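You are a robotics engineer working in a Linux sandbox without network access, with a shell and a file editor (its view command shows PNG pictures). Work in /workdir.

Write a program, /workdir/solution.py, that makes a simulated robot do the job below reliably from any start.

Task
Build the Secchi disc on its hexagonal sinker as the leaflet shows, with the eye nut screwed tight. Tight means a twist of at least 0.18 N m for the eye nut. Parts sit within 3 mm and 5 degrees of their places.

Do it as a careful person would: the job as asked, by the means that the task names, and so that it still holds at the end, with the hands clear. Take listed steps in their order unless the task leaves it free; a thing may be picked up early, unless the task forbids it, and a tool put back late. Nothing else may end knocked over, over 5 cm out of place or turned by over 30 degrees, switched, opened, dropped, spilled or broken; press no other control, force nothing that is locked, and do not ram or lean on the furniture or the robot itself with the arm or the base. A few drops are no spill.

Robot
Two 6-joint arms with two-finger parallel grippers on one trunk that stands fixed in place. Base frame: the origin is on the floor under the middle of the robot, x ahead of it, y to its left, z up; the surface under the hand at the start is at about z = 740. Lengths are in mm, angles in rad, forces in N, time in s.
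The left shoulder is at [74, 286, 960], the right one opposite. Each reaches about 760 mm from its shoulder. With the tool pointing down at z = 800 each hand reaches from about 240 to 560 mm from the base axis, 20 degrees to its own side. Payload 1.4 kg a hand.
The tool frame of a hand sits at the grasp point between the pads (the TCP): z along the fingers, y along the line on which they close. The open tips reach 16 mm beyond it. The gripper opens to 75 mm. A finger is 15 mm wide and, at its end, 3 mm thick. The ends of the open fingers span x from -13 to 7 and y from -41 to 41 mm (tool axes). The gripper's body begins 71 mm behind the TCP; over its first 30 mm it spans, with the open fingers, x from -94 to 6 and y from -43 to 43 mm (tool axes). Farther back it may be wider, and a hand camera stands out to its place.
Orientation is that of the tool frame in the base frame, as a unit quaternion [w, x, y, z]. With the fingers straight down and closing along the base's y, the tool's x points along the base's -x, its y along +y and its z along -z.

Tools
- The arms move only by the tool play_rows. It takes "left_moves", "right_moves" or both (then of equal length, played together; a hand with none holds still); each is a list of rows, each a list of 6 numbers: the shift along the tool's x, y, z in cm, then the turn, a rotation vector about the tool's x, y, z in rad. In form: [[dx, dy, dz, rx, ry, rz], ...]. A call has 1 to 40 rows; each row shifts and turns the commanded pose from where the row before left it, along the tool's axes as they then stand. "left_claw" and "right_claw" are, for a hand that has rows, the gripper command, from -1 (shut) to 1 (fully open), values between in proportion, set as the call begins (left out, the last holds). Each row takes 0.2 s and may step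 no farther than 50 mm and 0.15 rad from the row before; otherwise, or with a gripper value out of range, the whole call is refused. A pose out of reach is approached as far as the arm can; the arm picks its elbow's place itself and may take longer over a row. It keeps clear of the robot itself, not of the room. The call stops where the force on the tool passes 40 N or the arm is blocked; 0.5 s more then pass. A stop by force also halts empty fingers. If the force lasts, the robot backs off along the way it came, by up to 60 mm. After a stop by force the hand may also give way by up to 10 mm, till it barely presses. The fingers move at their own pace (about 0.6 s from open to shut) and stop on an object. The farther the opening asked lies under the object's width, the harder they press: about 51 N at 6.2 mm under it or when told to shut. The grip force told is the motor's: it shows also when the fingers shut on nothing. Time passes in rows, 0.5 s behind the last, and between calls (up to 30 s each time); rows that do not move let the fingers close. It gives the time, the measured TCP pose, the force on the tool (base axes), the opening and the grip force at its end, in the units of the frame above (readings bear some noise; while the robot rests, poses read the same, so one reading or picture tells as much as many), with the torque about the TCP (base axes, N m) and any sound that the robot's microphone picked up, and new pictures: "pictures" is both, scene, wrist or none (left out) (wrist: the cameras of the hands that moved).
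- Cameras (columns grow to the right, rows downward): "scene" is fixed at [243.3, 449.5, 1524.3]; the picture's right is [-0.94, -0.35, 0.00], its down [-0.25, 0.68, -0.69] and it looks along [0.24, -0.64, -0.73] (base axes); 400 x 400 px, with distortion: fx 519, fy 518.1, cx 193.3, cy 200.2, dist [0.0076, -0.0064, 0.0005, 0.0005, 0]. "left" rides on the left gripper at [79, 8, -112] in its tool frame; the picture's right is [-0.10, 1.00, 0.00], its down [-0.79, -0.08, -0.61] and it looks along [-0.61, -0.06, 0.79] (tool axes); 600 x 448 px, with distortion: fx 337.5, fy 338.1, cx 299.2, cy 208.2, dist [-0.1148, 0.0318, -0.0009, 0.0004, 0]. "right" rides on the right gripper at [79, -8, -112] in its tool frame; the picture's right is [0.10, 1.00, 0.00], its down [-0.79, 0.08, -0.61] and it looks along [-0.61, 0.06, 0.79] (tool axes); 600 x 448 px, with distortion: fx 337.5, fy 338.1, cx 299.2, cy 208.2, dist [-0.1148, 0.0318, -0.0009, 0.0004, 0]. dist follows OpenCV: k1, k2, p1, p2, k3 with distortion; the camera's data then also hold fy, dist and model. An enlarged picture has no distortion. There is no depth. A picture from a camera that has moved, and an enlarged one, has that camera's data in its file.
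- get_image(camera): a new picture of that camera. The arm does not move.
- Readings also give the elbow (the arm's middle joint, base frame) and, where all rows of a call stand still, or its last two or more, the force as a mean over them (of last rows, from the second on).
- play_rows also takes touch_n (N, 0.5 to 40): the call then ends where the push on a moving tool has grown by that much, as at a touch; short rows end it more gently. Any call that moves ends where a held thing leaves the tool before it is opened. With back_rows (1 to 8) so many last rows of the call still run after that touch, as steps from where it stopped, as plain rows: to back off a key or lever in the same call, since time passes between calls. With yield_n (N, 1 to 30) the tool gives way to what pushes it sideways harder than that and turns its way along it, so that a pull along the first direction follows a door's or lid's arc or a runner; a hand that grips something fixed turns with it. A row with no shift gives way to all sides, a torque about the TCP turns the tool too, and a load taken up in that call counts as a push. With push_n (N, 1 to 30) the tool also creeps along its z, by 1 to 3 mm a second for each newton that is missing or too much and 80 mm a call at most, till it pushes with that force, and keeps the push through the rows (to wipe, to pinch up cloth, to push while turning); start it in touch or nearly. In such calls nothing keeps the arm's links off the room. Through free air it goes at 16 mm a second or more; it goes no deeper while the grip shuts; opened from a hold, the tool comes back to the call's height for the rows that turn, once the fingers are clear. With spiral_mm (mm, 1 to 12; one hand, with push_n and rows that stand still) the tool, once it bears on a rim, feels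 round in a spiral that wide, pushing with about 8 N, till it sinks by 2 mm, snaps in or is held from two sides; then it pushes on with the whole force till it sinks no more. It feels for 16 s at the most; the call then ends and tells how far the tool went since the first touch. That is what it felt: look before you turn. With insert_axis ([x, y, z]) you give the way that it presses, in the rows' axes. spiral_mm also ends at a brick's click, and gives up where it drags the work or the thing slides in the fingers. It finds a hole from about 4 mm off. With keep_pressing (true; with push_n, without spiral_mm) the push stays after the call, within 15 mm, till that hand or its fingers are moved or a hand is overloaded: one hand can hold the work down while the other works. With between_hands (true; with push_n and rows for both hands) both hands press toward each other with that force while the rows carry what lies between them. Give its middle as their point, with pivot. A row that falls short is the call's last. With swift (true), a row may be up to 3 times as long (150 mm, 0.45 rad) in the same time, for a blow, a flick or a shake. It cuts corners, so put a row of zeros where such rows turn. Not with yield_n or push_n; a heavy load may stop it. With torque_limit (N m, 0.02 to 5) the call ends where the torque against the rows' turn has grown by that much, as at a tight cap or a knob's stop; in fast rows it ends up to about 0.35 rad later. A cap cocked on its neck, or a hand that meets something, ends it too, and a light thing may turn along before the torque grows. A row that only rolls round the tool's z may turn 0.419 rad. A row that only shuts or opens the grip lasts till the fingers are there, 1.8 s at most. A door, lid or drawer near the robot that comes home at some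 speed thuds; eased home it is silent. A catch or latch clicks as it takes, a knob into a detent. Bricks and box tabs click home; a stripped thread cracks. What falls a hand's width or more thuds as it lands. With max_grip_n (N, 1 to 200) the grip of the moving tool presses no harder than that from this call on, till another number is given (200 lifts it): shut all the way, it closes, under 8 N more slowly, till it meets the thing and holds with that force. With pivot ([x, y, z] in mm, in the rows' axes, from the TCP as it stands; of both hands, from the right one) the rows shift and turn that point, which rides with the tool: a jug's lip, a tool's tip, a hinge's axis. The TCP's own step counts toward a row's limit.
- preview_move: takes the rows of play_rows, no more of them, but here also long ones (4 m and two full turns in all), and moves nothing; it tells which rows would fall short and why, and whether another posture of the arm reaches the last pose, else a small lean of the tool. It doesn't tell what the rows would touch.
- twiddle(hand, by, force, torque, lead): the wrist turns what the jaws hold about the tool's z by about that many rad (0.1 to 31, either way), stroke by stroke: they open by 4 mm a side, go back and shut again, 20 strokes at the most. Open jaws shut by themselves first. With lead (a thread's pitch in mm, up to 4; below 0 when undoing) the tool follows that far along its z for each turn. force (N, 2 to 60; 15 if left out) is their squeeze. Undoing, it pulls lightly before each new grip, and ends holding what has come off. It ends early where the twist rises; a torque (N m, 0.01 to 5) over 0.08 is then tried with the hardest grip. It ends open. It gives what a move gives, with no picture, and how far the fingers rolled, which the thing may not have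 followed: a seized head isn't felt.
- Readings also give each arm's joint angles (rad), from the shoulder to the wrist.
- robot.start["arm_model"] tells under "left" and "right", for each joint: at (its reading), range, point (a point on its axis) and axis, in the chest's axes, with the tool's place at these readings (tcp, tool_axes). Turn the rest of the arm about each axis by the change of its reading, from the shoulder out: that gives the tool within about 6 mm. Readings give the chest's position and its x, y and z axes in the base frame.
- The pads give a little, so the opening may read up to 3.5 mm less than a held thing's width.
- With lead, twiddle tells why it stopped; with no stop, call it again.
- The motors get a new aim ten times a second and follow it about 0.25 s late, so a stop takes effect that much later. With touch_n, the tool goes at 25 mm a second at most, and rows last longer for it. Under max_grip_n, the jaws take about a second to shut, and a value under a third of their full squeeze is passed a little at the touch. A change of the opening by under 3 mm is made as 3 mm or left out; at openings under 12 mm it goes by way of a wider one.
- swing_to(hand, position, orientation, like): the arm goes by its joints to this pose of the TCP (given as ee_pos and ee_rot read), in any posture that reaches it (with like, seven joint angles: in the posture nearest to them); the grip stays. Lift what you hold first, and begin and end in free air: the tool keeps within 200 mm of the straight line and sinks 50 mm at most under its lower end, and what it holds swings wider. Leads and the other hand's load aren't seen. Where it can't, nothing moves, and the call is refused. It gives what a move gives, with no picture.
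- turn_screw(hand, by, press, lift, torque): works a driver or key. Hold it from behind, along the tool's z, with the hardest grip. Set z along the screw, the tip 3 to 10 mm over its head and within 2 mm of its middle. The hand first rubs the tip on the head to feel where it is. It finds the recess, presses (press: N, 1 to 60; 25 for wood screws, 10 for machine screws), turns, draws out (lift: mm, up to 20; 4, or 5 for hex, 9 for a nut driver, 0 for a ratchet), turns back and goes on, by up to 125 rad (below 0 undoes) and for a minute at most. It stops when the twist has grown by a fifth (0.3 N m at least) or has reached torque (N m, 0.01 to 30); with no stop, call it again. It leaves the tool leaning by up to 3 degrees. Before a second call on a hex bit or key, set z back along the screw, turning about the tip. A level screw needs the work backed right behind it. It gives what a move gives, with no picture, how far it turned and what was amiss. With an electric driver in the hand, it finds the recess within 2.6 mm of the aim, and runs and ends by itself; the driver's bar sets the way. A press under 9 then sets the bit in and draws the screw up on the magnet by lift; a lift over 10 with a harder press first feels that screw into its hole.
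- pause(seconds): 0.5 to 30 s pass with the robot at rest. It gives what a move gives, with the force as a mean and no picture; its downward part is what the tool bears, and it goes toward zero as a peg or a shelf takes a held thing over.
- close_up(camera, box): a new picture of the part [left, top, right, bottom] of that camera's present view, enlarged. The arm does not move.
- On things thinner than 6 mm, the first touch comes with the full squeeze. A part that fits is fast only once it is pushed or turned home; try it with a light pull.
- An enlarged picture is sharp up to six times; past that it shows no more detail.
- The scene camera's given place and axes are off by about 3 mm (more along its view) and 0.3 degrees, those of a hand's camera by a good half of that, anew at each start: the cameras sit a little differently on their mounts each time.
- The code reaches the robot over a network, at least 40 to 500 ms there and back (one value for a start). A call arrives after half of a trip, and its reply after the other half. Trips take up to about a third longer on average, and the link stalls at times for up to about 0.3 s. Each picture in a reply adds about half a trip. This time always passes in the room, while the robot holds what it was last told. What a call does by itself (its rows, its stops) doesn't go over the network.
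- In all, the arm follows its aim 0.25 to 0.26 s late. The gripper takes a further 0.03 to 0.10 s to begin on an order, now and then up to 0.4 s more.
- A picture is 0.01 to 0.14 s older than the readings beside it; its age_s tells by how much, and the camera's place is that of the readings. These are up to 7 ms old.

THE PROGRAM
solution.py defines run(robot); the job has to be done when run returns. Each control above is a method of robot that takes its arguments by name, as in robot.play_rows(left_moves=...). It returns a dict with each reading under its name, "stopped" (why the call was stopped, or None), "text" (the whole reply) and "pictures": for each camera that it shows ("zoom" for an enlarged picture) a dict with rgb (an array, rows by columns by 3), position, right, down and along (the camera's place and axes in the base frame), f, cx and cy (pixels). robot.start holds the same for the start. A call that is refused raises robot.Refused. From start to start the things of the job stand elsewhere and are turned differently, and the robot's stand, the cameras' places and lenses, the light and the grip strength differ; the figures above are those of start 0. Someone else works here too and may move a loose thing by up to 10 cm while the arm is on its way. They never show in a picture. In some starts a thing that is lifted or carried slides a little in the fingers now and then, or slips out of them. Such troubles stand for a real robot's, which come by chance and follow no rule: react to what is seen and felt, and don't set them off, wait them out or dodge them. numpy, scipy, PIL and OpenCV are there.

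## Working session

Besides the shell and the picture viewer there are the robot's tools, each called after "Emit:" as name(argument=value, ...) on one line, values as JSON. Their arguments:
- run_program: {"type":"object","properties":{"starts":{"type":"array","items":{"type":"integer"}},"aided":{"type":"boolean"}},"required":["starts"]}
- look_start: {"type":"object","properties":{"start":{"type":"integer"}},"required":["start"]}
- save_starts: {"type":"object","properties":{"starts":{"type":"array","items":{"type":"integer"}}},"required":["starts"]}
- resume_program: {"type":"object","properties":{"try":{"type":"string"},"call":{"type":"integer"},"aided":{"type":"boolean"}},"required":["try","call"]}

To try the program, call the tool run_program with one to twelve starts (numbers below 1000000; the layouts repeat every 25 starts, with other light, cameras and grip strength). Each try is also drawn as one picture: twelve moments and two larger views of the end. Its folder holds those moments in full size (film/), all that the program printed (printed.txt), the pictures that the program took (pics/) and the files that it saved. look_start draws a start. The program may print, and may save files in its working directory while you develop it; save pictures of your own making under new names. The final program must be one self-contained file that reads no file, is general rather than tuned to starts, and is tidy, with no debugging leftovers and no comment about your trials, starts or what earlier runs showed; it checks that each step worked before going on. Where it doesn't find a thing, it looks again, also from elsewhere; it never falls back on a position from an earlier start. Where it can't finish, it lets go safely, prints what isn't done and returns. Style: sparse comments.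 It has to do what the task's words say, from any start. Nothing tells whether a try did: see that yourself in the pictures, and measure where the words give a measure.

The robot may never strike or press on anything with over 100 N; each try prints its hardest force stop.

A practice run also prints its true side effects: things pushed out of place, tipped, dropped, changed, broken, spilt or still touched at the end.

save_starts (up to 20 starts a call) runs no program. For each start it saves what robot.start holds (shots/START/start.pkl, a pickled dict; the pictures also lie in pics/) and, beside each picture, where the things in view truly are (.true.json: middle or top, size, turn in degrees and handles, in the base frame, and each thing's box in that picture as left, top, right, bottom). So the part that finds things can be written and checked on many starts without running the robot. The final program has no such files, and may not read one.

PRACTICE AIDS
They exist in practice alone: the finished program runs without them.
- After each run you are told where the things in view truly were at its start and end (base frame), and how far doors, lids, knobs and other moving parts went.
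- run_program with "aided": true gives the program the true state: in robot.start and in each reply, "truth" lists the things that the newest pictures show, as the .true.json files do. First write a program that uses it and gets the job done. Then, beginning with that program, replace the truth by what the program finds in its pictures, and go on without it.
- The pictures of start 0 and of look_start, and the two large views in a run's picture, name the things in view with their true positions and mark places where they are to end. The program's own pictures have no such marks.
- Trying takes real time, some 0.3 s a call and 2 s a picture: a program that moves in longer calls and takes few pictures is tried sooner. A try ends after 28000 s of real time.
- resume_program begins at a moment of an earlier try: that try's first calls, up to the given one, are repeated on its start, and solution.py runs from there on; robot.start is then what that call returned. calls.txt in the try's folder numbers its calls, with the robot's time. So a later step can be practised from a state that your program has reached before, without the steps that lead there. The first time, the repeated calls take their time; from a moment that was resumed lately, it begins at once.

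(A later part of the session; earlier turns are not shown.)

```bash
cd /workdir && cat dev/plan.py dev/bench.py
```

```text
HOVER, WRENCH_GAP = 45.0, 54.0
BODY_EDGES = ((GRIPPER_AT, 172, 857, 72), (CAMERA_AT, 150, 840, 50), (CAMERA_AT, 110, 970, 70))  # tool point, x, z, berth
LEANS = (0.0, 0.2, 0.35, 0.5, 0.63, 0.75)
Grasp = namedtuple('Grasp', 'merit arm p R width gap')


def tipped(R, axis, tilt=0.0):
    """The tool's axes R, turned as little as it takes to give `axis` of the tool this tilt from upright."""
    a = R @ axis
    return rot(unit(np.cross(a, UP) + [1e-9, 0, 0]) * (np.arccos(np.clip(a[2], -1, 1)) - tilt)) @ R


def body_room(p, R):
    """How far the hand is from the front edges of the robot's own stand and chest, at a pose in the base frame."""
    return min(np.linalg.norm(np.maximum((p + R @ point)[::2] - (x, z), 0)) - berth for point, x, z, berth in BODY_EDGES)


def heading(R):
    return np.arctan2(-R[0, 1], R[1, 1])


def hold_of(part, grasp):
    """The part's pose in the axes of the hand that takes it like this."""
    return grasp.R.T @ part.R, (part.t - grasp.p) @ grasp.R


def wrench_pose(eye, yaw, lean):
    """The pose whose pads lie on the faces of the nut's eye, above its boss."""
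    R = tool_rot(yaw, lean)
    return eye + rz(yaw) @ [20 * lean - 11, 0, -11.5] - R @ FINGER_CORNER, R


def standing_tilt(nut, R, hold):
    """The least tilt at which the nut, held like this, can be set on its foot with the hand clear of the table."""
    (Rh, th), balls = hold, hand_balls(50)
    for tilt in np.arange(0, 0.37, 0.04) if abs(th[1]) < 6 else ():
        up = tipped(R, Rh[:, 2], tilt)[2]
        if (balls[:, :3] @ up - balls[:, 3]).min() - ((nut.skin @ Rh.T + th) @ up).min() > 11:
            return tilt
    return None


class Planner:
    """Chooses poses and paths that the arms reach and that keep clear of what is on the bench."""

    def __init__(self, bench):
        self.bench, self.bad_spots, self.bad_grasps = bench, [], []

    def ease(self, arm, p, R):
        """How much reach the arm has to spare at a pose, in about mm; below 0 it is out of reach."""
        q, spare = inverse(arm.side, *arm.to_base(p, R))
        if spare < -25 or abs(q[5]) > 2.15:
            return -25.0
        p, R = arm.reading_for(p, R, 2)
        q, spare = inverse(arm.side, p, R)
        return min(spare - 10, 250 * (np.minimum(q - Q_LOW, Q_HIGH - q).min() - 0.06), 3 * body_room(p, R), 50.0)

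    def clearance(self, p, R, gap, part=None):
        """The hand's distance from all things, but for the fingers' from the floor and from `part`, which comes second."""
        balls = hand_balls(round(gap))
        P, r = balls[:, :3] @ R.T + p, balls[:, 3]
        near = floor_depth(P) - r
        if part is not None and part.hand is None:
            near = np.minimum(near, part.distance(P) - r)
        return min((self.bench.room(P, part) - r).min(), near[r > 0].min()), near[r == 0].min()

    def freedom(self, arm, p, R):
        """The distance of a hand and its load from all things."""
        free, part = min(self.clearance(p, R, arm.gap)), self.bench.held
        if part is not None:
            Rh, th = part.pose
            P = (part.skin @ Rh.T + th) @ R.T + p
            free = min(free, self.bench.room(P).min(), floor_depth(P).min(), part.depth(((STUD_H * UP - p) @ R - th) @ Rh))
        return free

    def route(self, arm, p, R):
        """The joint angles at the corners of the lowest clear way to a pose."""
        def joints(p, R):
            return np.clip(arm.joints_for(p, R), Q_LOW + 0.03, Q_HIGH - 0.03)
        goal, routes = joints(p, R), []
        berth = 26 if self.bench.held is self.bench.disc else 14
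        enough = min(berth, self.freedom(arm, arm.p, arm.R) - 1, self.freedom(arm, p, R) - 1)
        low = min(arm.p[2], p[2])
        for level in low + np.array([0, 25, 50, 80, 115, 150, 200]):
            stops = [joints(np.r_[arm.p[:2], level], arm.R)] if level > arm.p[2] + 5 else []
            stops += [joints(np.r_[p[:2], level], R), goal] if level > p[2] + 5 else [goal]
            free = np.inf
            for a, b in zip([arm.q] + stops, stops):
                for q in np.linspace(a, b, int(np.abs(b - a).max() / 0.035) + 2)[1:]:
                    free = min(free, self.freedom(arm, *true_pose(arm.side, q, 0, arm.error)),
                               body_room(*forward(arm.side, q)[:2]) + 14)
            routes.append((free, stops))
            if free >= enough:
                break
        return max(routes, key=lambda route: route[0])

    def vantage(self, arm, X, swerve=0.0, distance=330.0):
        """A pose from which the hand's camera sees X past the finger tips."""
        for far in (distance, 0.8 * distance):
            for lean in (-0.1, 0.05, 0.2, 0.35, 0.5, 0.7):
                R = tool_rot(arm.bearing(X) + swerve, lean)
                p = X - R @ (CAMERA_AT + far * unit([-0.42, 0, 0.9]))
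                if self.ease(arm, p, R) > 12 and self.freedom(arm, p, R) > 25:
                    return p, R
        return None

    def drawbacks(self, part, g):
        """What speaks against a grasp: things between the camera and the part, and like grasps that have failed."""
        P = part.outline()[::3] + 2 * UP
        sight = g.p + g.R @ CAMERA_AT - P
        hidden = (self.bench.room(P[:, None] + np.linspace(0.05, 0.7, 14)[:, None] * sight[:, None], part) < 0).any(1)
        failed = [np.exp(-np.linalg.norm(rotvec(bad.R @ g.R.T)) ** 2 / 0.3) for bad in self.bad_grasps
                  if bad.arm is g.arm and np.linalg.norm(bad.p - g.p) < 12]
        return 25 * hidden.mean() + 10 * sum(failed)

    def grasp(self, arms, part, onward):
        """The best grasp of a part; `onward` rates what can be done with it afterwards."""
        options = []
        for G, middle, bite, width in part.grasps():
            for lean in LEANS:
                R = G @ tool_rot(0, lean)
                p = middle + G @ [-6 * (1 - lean / 0.785), 0, -bite] - R @ FINGER_CORNER
                eases = {arm: min(self.ease(arm, p + h * UP, R) for h in (0, HOVER)) for arm in arms}
                if max(eases.values()) < 0:
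                    continue
                for gap in (width + 14, width + 8):
                    lift = max(0.0, 1.0 - 0.72 * self.clearance(p, R, gap, part)[1])
                    p_up = p + lift * UP
                    clear = min(self.clearance(p_up + h * UP, R, g, part)[0]
                                for h, g in ((0, gap), (0, width), (10, gap), (25, gap)))
                    for arm, ease in eases.items():
                        if lift < 2.9 and clear > 1 and ease >= 0:
                            merit = (2 * min(clear, 8) + 0.3 * ease - 8 * abs(lean - 0.5) - 4 * lift + 0.8 * (gap - width)
                                     - 30 * abs(G[2, 1]) - 3 * abs(wrap(heading(R) - arm.bearing(p)))
                                     - min(2.0, 8 * np.linalg.norm(rotvec(R @ arm.R.T))))
                            options.append(Grasp(merit, arm, p_up, R, width, gap))
                    if clear > 8:
                        break
        best = None
        for g in sorted(options, key=lambda g: -g.merit)[:400]:
            if best is not None and g.merit <= best.merit:
                break
            merit = g.merit - self.drawbacks(part, g) + onward(g.arm, g.R, hold_of(part, g), g.gap)
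            if merit > (-np.inf if best is None else best.merit):
                best = g._replace(merit=merit)
        return best

    def at_stud(self, arm, part, R, hold, gap):
        """The best tool axes for threading a part that is held like this, with their merit (0 at best)."""
        Rh, th = hold
        sole, level = th - part.foot * Rh[:, 2], tipped(R, Rh[:, 2])
        if part is self.bench.disc:
            spin = -yaw_of(level @ Rh)
            turns = [(spin + a, 0.0) for a in (0, np.pi)]
        else:
            turns = [(arm.bearing(np.zeros(3)) - heading(level) + a, 3 * abs(a)) for a in (0, -0.3, 0.3, -0.6, 0.6, -0.9, 0.9)]
        best = -np.inf, None
        for turn, cost in turns:
            if -cost > best[0]:
                R = rz(turn) @ level
                places = [z * UP - R @ sole for z in (STUD_H + 16, self.bench.top())]
                ease = min(self.ease(arm, p, R) for p in places)
                clear = self.clearance(places[1] + 10 * UP, R, gap, part)[0] if ease >= 0 else 0
                merit = 0.3 * (ease - 50) + min(clear - 8, 0) - cost
                if ease >= 0 and clear > 3 and merit > best[0]:
                    best = merit, R
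        return best

    def spot(self, arm, part):
        """A pose that sets the held part on a free place where the disc won't cover it; the nut on its foot, if that can be."""
        tilts = (standing_tilt(part, arm.R, part.pose), part.lying_tilt) if part is self.bench.nut else (0.0,)
        poses = (self.spot_for(arm, part, tipped(arm.R, part.pose[0][:, 2], tilt)) for tilt in tilts if tilt is not None)
        return next((pose for pose in poses if pose is not None), None)

    def spot_for(self, arm, part, level):
        Rh, th = part.pose
        lowest = min(((part.skin @ Rh.T + th) @ level[2]).min(), (hand_balls(round(arm.gap))[:20, :3] @ level[2]).min())
        grid = np.mgrid[-190:61:25, -380:321:25, 0:1].reshape(3, -1).T.astype(float)
        grid[off_board(grid) > 0, 2] = TABLE
        flat = np.abs(off_board(grid)) + (50 if part is self.bench.disc else 15 - part.size)
        space = np.minimum(self.bench.room(grid + 10 * UP) - part.size, flat)
        costs = 0.03 * np.linalg.norm(grid - part.t, axis=1) + 0.2 * np.maximum(50 - space, 0)
        costs[(space < 20) | (np.linalg.norm(grid[:, :2], axis=1) < COVERED + 25)] = np.inf
        for X in self.bad_spots:
            costs[np.linalg.norm((grid - X)[:, :2], axis=1) < 45] = np.inf
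        best = -np.inf, None
        for i in np.argsort(costs):
            for turn in (0, 0.5, -0.5, 1.0, -1.0, 1.4, -1.4, 1.7, -1.7, 1.9, -1.9):
                merit = -costs[i] - 2 * abs(turn)
                if merit <= best[0]:
                    break
                R = rz(arm.bearing(grid[i]) + turn - heading(level)) @ level
                p = np.r_[grid[i, :2] - (R @ th)[:2], grid[i, 2] - lowest]
                if part is self.bench.nut and not self.can_retake(arm, R @ Rh, p + R @ th):
                    merit -= 30
                if merit > best[0]:
                    ease = min(self.ease(arm, p + h * UP, R) for h in (0, HOVER))
                    merit += 0.3 * (min(ease, 35) - 35)
                    if ease >= 0 and merit > best[0] and self.clearance(p, R, arm.gap + 14)[0] > 8:
                        best = merit, (p, R)
        return best[1]

    def can_retake(self, arm, R, t):
        """Whether the nut, set down like this, can be taken with the lean that its next move needs."""
        if R[2, 2] > 0.9:
            tools = [tool_rot(yaw_of(R) + a, 0.55) for a in (-np.pi / 2, np.pi / 2)]
        else:
            tools = [tool_rot(np.arctan2(-R[1, 2], -R[0, 2]), 0.72)]
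        poses = [(t - tool @ [1.5, 0, 12], tool) for tool in tools]
        return any(self.ease(arm, *pose) > 20 and self.clearance(*pose, 50)[0] > 8 for pose in poses)

    def sweep(self, arm, eye):
        """The merit, lean and first and last heading of the best stroke round the stud."""
        strokes = []
        for lean in np.arange(0.45, 1.2, 0.1):
            ends = []
            for way in (1, -1):
                yaw = arm.bearing(eye)
                for _ in range(30):
                    p, R = wrench_pose(eye, yaw + 0.04 * way, lean)
                    if self.ease(arm, p, R) < 3 or self.clearance(p, R, WRENCH_GAP, self.bench.nut)[0] < 8:
                        break
                    yaw += 0.04 * way
                ends.append(yaw)
            strokes.append((3 * min(ends[0] - ends[1], 2.3) - lean, lean, *ends))
        return max(strokes)


COVERED = 135.0  # a part nearer to the stud than this can't be taken once the disc is on
SURE, GOOD = 0.6, 0.75  # shares of a shape that lie on edges
DISC_LEAD = 0.052  # screwing the nut on drags the disc round by about this much
TIGHT = 0.5  # N m as read, which takes in the joints' friction


def green_votes(view, step):
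    """Rays on a grid over the picture, each with +1 where it meets green and -1 elsewhere."""
    v, u = np.mgrid[3:view.h:step, 3:view.w:step].reshape(2, -1)
    r, g, _ = view.smooth[v, u].T
    rays = view.rays(np.stack([u, v], 1))
    keep = (view.hidden[v, u] == 0) & (rays[:, 2] < -0.2)
    return rays[keep], np.where(g - r > 0.17 * (g + 15), 1.0, -1.0)[keep]


class Bench:
    """What is where: the loose parts, and the stack on the sinker."""

    def __init__(self):
        self.cushions = [Ring('cushion', 17.0, 8.0, RED, 20) for _ in range(2)]
        self.disc, self.collar, self.nut = Disc(), Ring('collar', 15.0, 9.0, YELLOW, 30), Nut()
        self.disc.put(np.eye(3), STAND_AT + (STAND_H + Disc.foot) * UP)
        self.parts = [self.disc, *self.cushions, self.collar, self.nut]
        self.stack, self.leaflet = [], np.array([LEAFLET_X, 0.0, TABLE])

    @property
    def held(self):
        return next((part for part in self.parts if part.hand is not None), None)

    def top(self):
        return HEX_H + sum(part.height for part in self.stack if part is not self.nut)

    def loose(self):
        return [part for part in self.parts if part not in self.stack and part is not self.held]

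    def next_part(self):
        rest = [part for part in (*self.cushions, self.collar, self.nut) if part not in self.stack]
        if len(self.stack) == 1:
            return self.disc
        return min(rest[:-2], key=lambda part: np.inf if part.t is None else np.linalg.norm(part.t[:2]), default=rest[0])

    def seated(self, part):
        """Whether a part sits on top of the stack; the nut may be anywhere on its thread."""
        if part.t is None or part.hand is not None:
            return False
        x, y, z = part.sole() - self.top() * UP
        if part is self.nut and part.steady:
            return np.hypot(x, y) < 10 and z > -10
        turn = wrap(2 * (yaw_of(part.R) - DISC_LEAD)) / 2 if part is self.disc else 0
        level = part.R[2, 2] > np.cos(0.12)
        return np.hypot(x, y) < 3 and -3 < z < (11 if part is self.nut else 3) and level and abs(turn) < 0.025

    def room(self, P, but=None):
        """The distance from these points to all but the table and the board."""
        others = [part.distance(P) for part in self.parts if part.t is not None and part not in (but, self.held)]
        return np.min([fixture_depth(P), backdrop_depth(P, self.leaflet)] + others, 0)

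    def shift_leaflet(self, X):
        """Takes the leaflet, whose place varies, to stand a little farther from X; tells whether it may."""
        if self.leaflet[0] > LEAFLET_X + 12 or backdrop_depth(X, self.leaflet) > 110:
            return False
        self.leaflet = self.leaflet + [5, -35 * np.sign(X[1]), 0]
        return True

    def landmarks(self, eye):
        """The edges of all that has a fixed place on the board."""
        disc, rings = self.disc, [part for part in self.stack if isinstance(part, Ring)]
        E = [board_edges(eye), sinker_edges(eye)] + [stud_edges(eye, self.top())] * (self.nut not in self.stack)
        E = np.concatenate(E + [ring.placed_edges(eye)[::2] for ring in rings])
        if disc.t is not None:
            E = E[disc.crossing(eye, E[:, :3] - eye) > 1]
            E = np.r_[E, disc.placed_edges(eye)] if disc.steady else E
        for ring in rings:
            E = E[unhidden(E[:, :3], eye, ring.distance)]
        return E

    def green_depth(self, eye, rays):
        """How far inside the board's open green each ray lands."""
        def level(z):
            return eye + rays * ((z - eye[..., 2:]) / np.minimum(rays[..., 2:], -1e-3))
        depth = np.minimum(-off_board(level(-2)), np.linalg.norm(level(9)[..., :2], axis=-1) - 38)
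        if self.disc.t is None:
            return depth
        return np.minimum(depth, np.linalg.norm((level(self.disc.t[2] + Disc.face) - self.disc.t)[..., :2], axis=-1) - Disc.r)

    def guess_board(self, arm, pic):
        """Lays the board on the green in a picture, wherever and however turned that is."""
        view = arm.adopt(pic)
        rays, vote = green_votes(view, 14)
        if (vote > 0).sum() < 25:
            return False
        hits = view.t - rays[vote > 0] * (view.t[2] / rays[vote > 0, 2:])
        shifts = np.median(hits, 0) + np.mgrid[-240:241:20, -240:241:20, 0:1].reshape(3, -1).T
        found = []
        for turn in np.radians(np.arange(-80, 81, 8)):
            merit = np.tanh(self.green_depth(((view.t - shifts) @ rz(turn))[:, None], rays @ rz(turn)) / 15) @ vote
            found.append((merit.max(), turn, *shifts[merit.argmax()]))
        _, turn, *shift = max(found)
        arm.correct(np.r_[arm.error[:BOARD.start], arm.to_base(np.array(shift), np.eye(3))[0][:2], arm.error[BOARD][2] + turn])
        return True

    def rough_fit(self, view, S):
        """The turn and shift, of covariance S, that lay the board on the green in a picture."""
        rays, vote = green_votes(view, 7)
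        L = np.linalg.cholesky(S)

        def cost(z, soft):
            x = L @ z
            R = rot(x[:3])
            return z @ z - 0.25 * soft ** -0.5 * vote @ np.tanh(self.green_depth((view.t - x[3:]) @ R, rays @ R) / soft)
        z = np.zeros(6)
        for soft in (15, 4):
            z = minimize(cost, z, args=(soft,), method='L-BFGS-B', options=dict(eps=1e-3, maxiter=40)).x
        return L @ z

    def calibrate(self, arm, pic, slid=0.0, support=0.4, count=30):
        """Corrects the arm's pose by the board's edges in a picture of its camera, if they fit that well; gives the fit."""
        view, best = self.view(arm, pic), None
        for rough, slid, gain in ((False, slid, 0), (True, slid, 0.05), (True, 1.0, 0.15)):
            A, S, cov = arm.doubt(slid)
            if rough or np.sqrt(np.diag(S))[3:].max() < 4:
                reaches, start = ((9, 7, 5), self.rough_fit(view, S)) if rough else ((), None)
                fit = Fit([view], self.landmarks, np.eye(3), np.zeros(3), S, reaches + (4, 3, 2, 1.5, 1), start)
                log('cal', arm.name, int(rough), slid, np.degrees(fit.x[:3]), fit.x[3:], np.sqrt(np.diag(S))[3:], round(fit.support, 2), round(fit.count))  # dbg
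                if best is None or fit.support > best[0].support + gain:
                    best = fit, A, S, cov
                if best[0].support > max(SURE, support) or fit.count < 75:
                    break
        keep('cal', view, None, best[0])  # dbg
        if best[0].meets(support, count):
            arm.learn(*best)
        return best[0]

    def view(self, arm, pic):
        view = arm.adopt(pic)
        if self.held is not None:
            view.hide(self.held.outline(), 4)
        return view

    def signs(self, view, part):
        """Where the picture looks like this part, apart from what other things account for."""
        signs = part.signs(view).astype(np.uint8)
        known = [drum(SOCKET_R + 2, -1, SOCKET_H), drum(HEX_R + 2, 0, HEX_H + 1), drum(STUD_R + 2, 0, STUD_H + 2)]
        known += [other.outline() for other in self.parts if other.t is not None and other not in (part, self.disc)]
        if part is self.nut:
            coloured = (self.collar.signs(view) | self.cushions[0].signs(view)).astype(np.uint8)
            signs[cv2.dilate(cv2.erode(coloured, np.ones((3, 3))), np.ones((13, 13))) > 0] = 0
            known.append(drum(STAND_R + 3, 0, PIN_H) + STAND_AT)
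            if self.disc.t is not None:
                known.append(drum(Disc.hub + 2, Disc.face, Disc.height - Disc.foot) @ self.disc.R.T + self.disc.t)
            E = self.landmarks(view.t)
            for P, T in zip(E[:, :3], E[:, 3:6]):
                if view.sees(P, -20):
                    ends = np.rint(view.project([P - 22 * T, P + 22 * T])).astype(int)
                    cv2.line(signs, tuple(ends[0]), tuple(ends[1]), 0, int(5 + 5 * view.scale(P)))
        for X in known:
            view.hide(X, 3, signs, 0)
        return signs * (cv2.dilate(view.hidden, np.ones((7, 7))) == 0)

    def surface(self, view, uv, lift):
        """The point of the disc, board or table under what is seen at uv, `lift` mm above it."""
        ray = view.rays(uv)
        k = np.inf if self.disc.t is None or self.disc is self.held else self.disc.crossing(view.t - lift * UP, ray)
        if k < np.inf:
            return view.t + k * ray - (lift - 2) * UP
        X = view.on_level(uv, lift)
        return view.on_level(uv, lift + (TABLE if off_board(X) > 0 else 0)) - lift * UP

    def spots(self, view, part):
        """The likeliest pixels of a part in a picture."""
        grid = np.mgrid[-330:WALL_X - 30:2, -520:460:2, 4:5][..., 0].transpose(1, 2, 0)
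        uv = view.project(grid)
        level = sample(self.signs(view, part).astype(np.float32), uv) * view.sees(grid)
        level = cv2.GaussianBlur(level * (backdrop_depth(grid, self.leaflet) > 10), (0, 0), part.size / 5)
        peaks = np.argwhere((level == cv2.dilate(level, np.ones((21, 21)))) & (level > 0.1))
        spots = [uv[i, j] for i, j in sorted(peaks, key=lambda ij: -level[tuple(ij)])[:3]]
        if part is self.disc and view.sees(np.r_[part.last_seen[:2], 20]):
            spots.insert(0, view.project(np.r_[part.last_seen[:2], 20]))
        return spots

    def gone(self, view, part):
        """Whether the picture shows a part's place without the part."""
        X = part.t + 0.7 * (part.outline() - part.t)
        if not view.sees(X).all():
            return False
        inside = np.zeros_like(view.hidden)
        view.hide(X, 0, inside)
        return part.signs(view)[inside > 0].mean() < 0.08

    def cover(self, view, part, X):
        """Masks what stands between the camera and a part at X."""
        disc = self.disc
        if part is not disc and disc.t is not None and (X - disc.t) @ disc.R[:, 2] < Disc.face - 3:
            view.hide(disc.outline(), 2)
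        if np.linalg.norm(view.t[:2] - X[:2]) > np.linalg.norm(view.t[:2]) + 20:
            for hull in (drum(SOCKET_R - 2, 0, SOCKET_H), drum(HEX_R, 0, HEX_H), drum(STUD_R, 0, STUD_H)):
                view.hide(hull)
        for other in self.loose():
            if other not in (part, disc) and other.t is not None and view.scale(other.t) > 1.04 * view.scale(X):
                for hull in other.hulls():
                    view.hide(hull, int(1.5 * view.scale(other.t)))
        return view

    def identify(self, view, part, X, best=None):
        """Looks for a part round the point X of the surface; gives the best fit, if any."""
        def lay(R, t, uv):
            lifts = np.arange(-9, 14, 0.5)
            places = np.array([view.on_level(uv, t[2] + lift) for lift in lifts])
            P = part.skin @ R.T + places[:, None]
            gaps = (P[..., 2] - X[2] if X[2] > 1 else np.minimum(floor_depth(P), stand_depth(P))).min(1)
            return places[np.argmin(np.abs(gaps) + 0.1 * np.abs(lifts))]
        uv, middle = view.project(X + 8 * UP), part.skin.mean(0)
        poses = [(R, view.on_level(uv, z + R[2] @ middle) - R @ middle) for R, z in part.rests(X)]
        return hunt(view, part.edges, poses, max(16, 0.55 * part.size), [0.15, 0.15, 0.15, 3, 3, 2.5], lay, best)

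    def on_stud(self, view, part, best=None):
        """Looks for a part anywhere on the free length of the stud."""
        turns = [R for R, _ in part.rests(np.array([-50.0, 0, 0])) if R[2, 2] > 0.999]
        poses = [(R, (z + part.foot) * UP) for R in turns for z in np.arange(self.top(), STUD_H + 1, 4.0)]
        return hunt(view, part.edges, poses, 3, [0.06, 0.06, 0.12, 1.2, 1.2, 3], lambda R, t, uv: t, best)

    def refit(self, view, part):
        """Fits a lying part where it was known to be, or else nearby."""
        fit = Fit([view], part.edges, part.R, part.t, [0.06, 0.06, 0.1, 2.5, 2.5, 1.2], (4, 3, 2, 1.2, 0.7, 0.5))
        if fit.support > GOOD:
            return fit
        if np.linalg.norm(part.t[:2]) < 8:
            return self.on_stud(view, part, fit)
        return self.identify(view, part, self.surface(view, view.project(part.t), 6), fit)

    def refit_held(self, view, part):
        """Fits a held part, which may have slid between the pads or turned about the line on which they close."""
        R, give = part.hand.R, 0.1 if part is self.nut else 0.02
        T = np.kron(np.eye(2), R)
        cov = T @ np.diag(np.square([give, 0.08, give, 1.5, 0.6, 1.5])) @ T.T
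        fit = Fit([view], part.edges, part.R, part.t, cov, (3, 2, 1.2, 0.7, 0.5))
        if fit.support > GOOD:
            return fit
        sight = unit(part.t - view.t)
        starts = [(part.R, part.t)]
        if part is self.nut and part.hand.gap < 15:
            wire = part.t - R[:, 1] * (R[:, 1] @ (part.t - part.hand.p))
            rolls = [rot(a * unit(np.cross(R[:, 1], part.R[:, 1]) + 1e-6)) for a in (-1.5, -1.1, -0.6, 0.6, 1.1, 1.5)]
            starts += [(roll @ part.R, wire + roll @ (part.t - wire)) for roll in rolls]
        poses = [(rot(a * R[:, 1]) @ A, t + d * sight) for A, t in starts
                 for a in np.arange(-0.75, 0.8, 0.125) for d in (-6, 0, 6)]
        return hunt(view, part.edges, poses, 10, 3 * cov, None, fit)
```

```bash
cd /workdir && awk '/^\[27[5-9]\]|^\[2[89][0-9]\]|^\[30[0-9]\]|^\[38[0-9]\]|^\[60[0-9]\]|^\[6[12][0-9]\]|^\[8[6-9][0-9]\]|^\[9[0-2][0-9]\]/' runs/035_start235/log.txt | grep -v '\] cal ' | cut -c1-220 | head -120; cat runs/035_start235/printed.txt | tail -30
```

```text
[275] measure cushion 0.93 85 [-0.25  0.31 62.41] [-0.02 -0.01  1.  ] -0.0 ERR [0.7 0.3 0.4] yaw 32.0 tilt 0
[275] STEP ['cushion', 'disc', 'cushion'] board [492.0, -20.0, 757.0] -90.0 cpu 17
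[275] grasp collar right 39.7 [-168.65   66.51   10.36] 0.01 0.5 44.0
[276] travel right [-168.65   66.51   55.36] 24.0 1
[279] measure collar 0.87 81 [-165.7    70.02   -3.36] [ 0. -0.  1.] 9.3 ERR [-0.7  0.   0.6] yaw -24.0 tilt 0
[279] grasp collar right 41.6 [-168.63   66.53   10.37] 0.01 0.5 44.0
[283] measure collar 1.0 78 [-165.73   69.73   -3.21] [0.01 0.01 1.  ] 9.3 ERR [-0.7 -0.3  0.8] yaw -24.0 tilt 0
[283] miss [ -2.09  -1.07 -15.25] [0.7 0.3 0.4] 0
[286] down [-166.32   67.85   -5.27] [-1.14 -0.47 -0.13] [-0.2 -0.5  1.5] 0.0 44.1
[287] down [-167.35   68.86   -5.08] [-0.51 -1.38 -1.65] [ 0.  -0.1  0.6] 1.5 44.1
[288] down [-167.32   68.8    -7.27] [-0.26 -1.93 -1.  ] [0.1 0.9 2.7] 0.8 44.1
[289] measure collar 0.99 76 [-164.87   69.55   -3.59] [-0.   -0.01  1.  ] 9.3 ERR [ 0.1 -0.5  0.4] yaw -24.0 tilt 0
[289] miss [ 0.09 -0.73  0.37] [0.1 0.9 2.7] 0
[290] gap 27.7 30.4 [ 0.09  0.36 -0.42] [-1.4  0.7  0.5]
[293] held collar 1.0 57 [ 2.74  0.33 13.26] [-0.49  0.   -0.87] 27.7 [-165.89   69.34   41.08] ERR [0.1 0.3 1.1] yaw -24.0 tilt 1
[293] travel right [ -3.47  -2.27 122.39] 17.0 2
[295] STOPPED stopped in row 8 (right hand): the held thing left the tool; the commanded pose is now the measured one
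[296] STEP ['cushion', 'disc', 'cushion'] board [492.0, -20.0, 757.0] -90.0 cpu 18
[297] travel right [-93.8  -14.63 183.78] 46.7 1
[300] spot collar (0.19, 84, array([-1.07,  0.02, 66.73]), array([0.03, 0.04, 1.  ]), 'ERR [ 66.9 -41.   18.7] yaw -34.0 tilt 0')
[301] spot collar (0.95, 87, array([-68.44,  42.14,  47.97]), array([-0.02, -0.01,  1.  ]), 'ERR [-0.4  1.1 -0. ] yaw -34.0 tilt 0')
[301] STEP ['cushion', 'disc', 'cushion'] board [492.0, -20.0, 757.0] -90.0 cpu 19
[301] travel right [-124.09   -0.04  183.78] 115.0 1
[304] spot collar (0.95, 86, array([-68.84,  42.57,  48.71]), array([0.03, 0.01, 1.  ]), 'ERR [-0.8  1.6  0.7] yaw -34.0 tilt 0')
[304] grasp collar right 26.4 [-72.46  40.41  62.45] -0.13 0.47 44.0
[305] travel right [-72.46  40.41 107.45] 37.7 1
[308] measure collar 0.96 82 [-68.86  41.96  48.18] [0.01 0.02 1.  ] 0.0 ERR [-0.9  1.   0.2] yaw -34.0 tilt 0
[309] STEP ['cushion', 'disc', 'cushion'] board [492.0, -20.0, 757.0] -90.0 cpu 21
[309] grasp cushion right 32.5 [-3.97 -2.29 76.12] 0.03 0.5 48.0
[381] measure disc 0.89 107 [-184.61  173.78    9.66] [-0.04  0.    1.  ] 18.9 ERR [-0.5  0.8  0.7] yaw -71.0 tilt 3
[381] STEP ['cushion'] board [492.0, -20.0, 757.0] -90.0 cpu 25
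[381] grasp collar right 40.4 [-70.58  38.72  61.37] 0.4 0.48 44.0
[381] travel right [-70.58  38.72 106.37] 28.8 1
[383] gone collar ERR [ 193.5 -152.5   44.7] yaw -18.0 tilt 3
[384] measure collar 0.0 81 [-68.53  42.48  47.65] [0.02 0.02 1.  ] -0.0 ERR [ 193.5 -152.5   44.7] yaw -18.0 tilt 3
[385] travel right [-124.16    0.29  183.78] 36.6 1
[388] spot collar (0.95, 84, array([-263.31,  197.81,    1.74]), array([-0.06,  0.  ,  1.  ]), 'ERR [-1.3  2.8 -1.3] yaw -18.0 tilt 3')
[388] STEP ['cushion'] board [492.0, -20.0, 757.0] -90.0 cpu 26
[388] travel right [-242.31 -357.99  233.42] 80.3 1
[389] travel left [-292.24  227.67  192.15] 41.6 1
[602] measure cushion 0.92 79 [ 0.05  1.   62.26] [-0.02 -0.01  1.  ] -0.0 ERR [0.1 1.  0.3] yaw 30.0 tilt 0
[602] STEP ['cushion', 'disc', 'cushion'] board [492.0, -20.0, 757.0] -90.0 cpu 32
[602] grasp collar right 19.4 [-256.57  192.39   17.47] 1.6 0.73 44.0
[603] travel right [-256.57  192.39   62.47] 28.2 1
[605] gone collar ERR [-193.6  153.9  -43.2] yaw -34.0 tilt 0
[606] measure collar 0.0 77 [-262.59  194.94    4.84] [-0.03 -0.02  1.  ] -0.0 ERR [-193.6  153.9  -43.2] yaw -34.0 tilt 0
[606] travel right [-242.59 -358.07  233.04] 46.6 1
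[607] travel left [-291.37  224.94  192.15] 42.3 1
[609] travel left [-244.52  498.21  233.34] 44.9 1
[611] travel right [ -69.68 -204.49  183.78] 83.5 1
[614] spot collar (0.94, 66, array([-69.02,  42.33,  48.28]), array([0.03, 0.01, 1.  ]), 'ERR [-0.   1.3  0.3] yaw -34.0 tilt 0')
[614] grasp collar right 24.8 [-73.17  41.6   62.02] -0.48 0.47 44.0
[615] travel right [-73.17  41.6  107.02] 37.7 1
[618] measure collar 0.99 83 [-69.06  42.02  47.92] [0.01 0.02 1.  ] 0.1 ERR [-0.1  1.  -0.1] yaw -34.0 tilt 0
[620] STEP ['cushion', 'disc', 'cushion'] board [492.0, -20.0, 757.0] -90.0 cpu 35
[621] travel right [-124.73   -0.13  183.78] 65.9 1
[624] spot collar (0.92, 87, array([-69.47,  42.39,  48.51]), array([0.03, 0.01, 1.  ]), 'ERR [-0.5  1.4  0.5] yaw -34.0 tilt 0')
[624] grasp collar right 25.8 [-73.06  40.21  62.25] -0.13 0.47 44.0
[625] travel right [-73.06  40.21 107.25] 37.6 1
[628] measure collar 0.96 82 [-69.27  41.72  48.18] [0.   0.01 1.  ] 0.1 ERR [-0.3  0.7  0.2] yaw -34.0 tilt 0
[629] STEP ['cushion', 'disc', 'cushion'] board [492.0, -20.0, 757.0] -90.0 cpu 37
[629] grasp cushion right 32.6 [-3.97 -2.29 76.12] 0.03 0.5 48.0
[862] measure cushion 0.92 84 [-0.19  0.24 62.06] [-0.02 -0.01  1.  ] -1.9 ERR [-0.2  1.2  0.1] yaw 28.0 tilt 0
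[862] STEP ['cushion', 'disc', 'cushion'] board [492.0, -20.0, 757.0] -90.0 cpu 47
[862] grasp collar right 19.2 [-256.13  192.59   17.64] 1.6 0.73 44.0
[863] travel right [-256.13  192.59   62.64] 28.3 1
[865] gone collar ERR [-201.2  142.2  -43. ] yaw -69.0 tilt 0
[866] measure collar 0.0 77 [-262.16  195.17    5.03] [-0.03 -0.02  1.  ] -0.0 ERR [-201.2  142.2  -43. ] yaw -69.0 tilt 0
[866] travel right [-243.02 -358.43  233.34] 43.4 1
[867] travel left [-291.    225.13  192.15] 42.7 1
[869] travel left [-244.65  497.9   233.21] 46.7 1
[871] travel right [ -69.68 -204.44  183.78] 82.6 1
[874] spot collar (0.99, 56, array([-61.25,  53.84,  49.03]), array([0.03, 0.01, 1.  ]), 'ERR [-0.3  0.8  1. ] yaw -69.0 tilt 0')
[874] grasp collar right 26.7 [-64.85  51.63  62.76] -0.13 0.47 44.0
[875] travel right [-64.85  51.63 107.76] 32.7 1
[878] measure collar 0.96 82 [-61.46  53.91  48.74] [0.01 0.02 1.  ] 0.1 ERR [-0.5  0.9  0.7] yaw -69.0 tilt 0
[878] grasp collar right 27.7 [-65.26  51.91  62.45] -0.13 0.48 44.0
[882] measure collar 0.9 78 [-60.58  54.21  48.05] [-0.01 -0.    1.  ] 0.1 ERR [0.4 1.2 0.1] yaw -69.0 tilt 0
[882] miss [  0.95   0.51 -14.01] [-4.7 -2.7  0.4] 0
[886] down [-63.37  52.31  45.46] [ 1.52  2.37 -1.33] [-2.1 -1.1  2.7] 0.0 43.7
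[887] measure collar 0.94 77 [-60.91  54.33  48.01] [-0.   -0.01  1.  ] 0.1 ERR [0.1 1.3 0. ] yaw -69.0 tilt 0
[887] miss [ 0.47  0.71 -0.19] [-2.1 -1.1  2.7] 0
[888] gap 28.6 30.8 [2.19 0.93 0.75] [-2.3 -0.7  0. ]
[891] held collar 0.96 61 [ 4.93  0.4  13.78] [-0.47 -0.01 -0.88] 28.6 [-60.67  53.39  93.43] ERR [0.3 0.4 0.4] yaw -69.0 tilt 0
[891] travel right [ -1.77  -1.23 123.99] 15.0 1
[892] STOPPED stopped in row 5 (right hand): the held thing left the tool; the commanded pose is now the measured one
[893] STEP ['cushion', 'disc', 'cushion'] board [492.0, -20.0, 757.0] -90.0 cpu 50
[894] travel right [-62.8  -33.47 183.78] 56.7 1
[897] spot collar (0.26, 84, array([-0.23, -0.37, 66.66]), array([0.11, 0.08, 0.99]), 'ERR [ 25.8 -23.4  18.7] yaw -74.0 tilt 0')
[898] spot collar (0.92, 87, array([-26.2,  23.3,  49.5]), array([0.  , 0.03, 1.  ]), 'ERR [-0.2  0.3  1.5] yaw -74.0 tilt 0')
[898] grasp collar left 25.3 [-30.59  27.45  62.54] 0.01 0.65 44.0
[898] travel right [-243.26 -358.53  233.99] 80.3 1
[900] travel left [-30.59  27.45 107.54] 32.6 1
[903] measure collar 0.97 79 [-25.47  23.79  48.45] [0.   0.01 1.  ] -0.0 ERR [0.5 0.8 0.5] yaw -74.0 tilt 0
[903] grasp collar left 23.0 [-26.44  29.61  61.56] -0.7 0.64 44.0
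[903] travel left [-26.44  29.61 106.56] 19.1 1
[906] measure collar 0.99 79 [-25.37  24.45  49.31] [ 0.   -0.01  1.  ] -0.0 ERR [0.6 1.4 1.3] yaw -74.0 tilt 0
[906] grasp collar left 26.8 [-26.32  29.93  62.56] -0.7 0.61 44.0
[911] measure collar 0.98 75 [-25.44  24.59  49.3 ] [ 0.01 -0.01  1.  ] -0.0 ERR [0.6 1.6 1.3] yaw -74.0 tilt 0
[911] miss [  0.76  -0.07 -12.54] [ 3.8 -1.3  0.5] 0
[914] down [-25.86  26.76  46.61] [ 0.57  2.8  -1.19] [-3.   1.1 -0.1] 0.0 43.7
[915] measure collar 1.0 74 [-25.87  22.92  48.52] [-0.01  0.01  1.  ] -0.0 ERR [ 0.1 -0.1  0.5] yaw -74.0 tilt 0
[915] miss [ 2.83 -0.17 -0.29] [-3.   1.1 -0.1] 0
[918] down [-25.66  23.94  48.35] [-0.84  1.3  -1.9 ] [1.3 0.3 1.5] 1.6 43.7
[919] down [-26.38  24.68  45.77] [-0.5   0.68 -1.2 ] [-1.9  1.5  0. ] 0.9 43.7
[920] measure collar 1.0 74 [-25.65  22.73  48.31] [-0.01  0.01  1.  ] -0.0 ERR [ 0.4 -0.3  0.3] yaw -74.0 tilt 0
[920] miss [ 1.45 -0.18  0.8 ] [-1.9  1.5  0. ] 0
[921] gap 28.3 30.4 [ 0.43 -1.98  0.12] [ 6.1 -3.8 -0.1]
[924] held collar 1.0 56 [ 2.31  0.14 14.17] [-0.57 -0.   -0.82] 28.3 [-24.28  22.34  96.47] ERR [0.7 0.3 0.5] yaw -74.0 tilt 0
[924] travel left [ -4.71   3.94 122.48] 18.0 3
[929] held collar 0.98 57 [ 2.16  0.22 14.28] [-0.56 -0.01 -0.83] 28.3 [ -1.12  -0.31 110.35] ERR [0.9 0.7 0.3] yaw -36.0 tilt 1
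Trying again: the right hand was stopped on its way
Trying again: there is no way to take the collar
Trying again: there is no way to take the collar
Trying again: there is no way to take the collar
Trying again: there is no way to take the collar
Trying again: there is no way to take the collar
Trying again: there is no way to take the collar
Trying again: the right hand was stopped on its way
The Secchi disc is built and its eye nut is tight.
```

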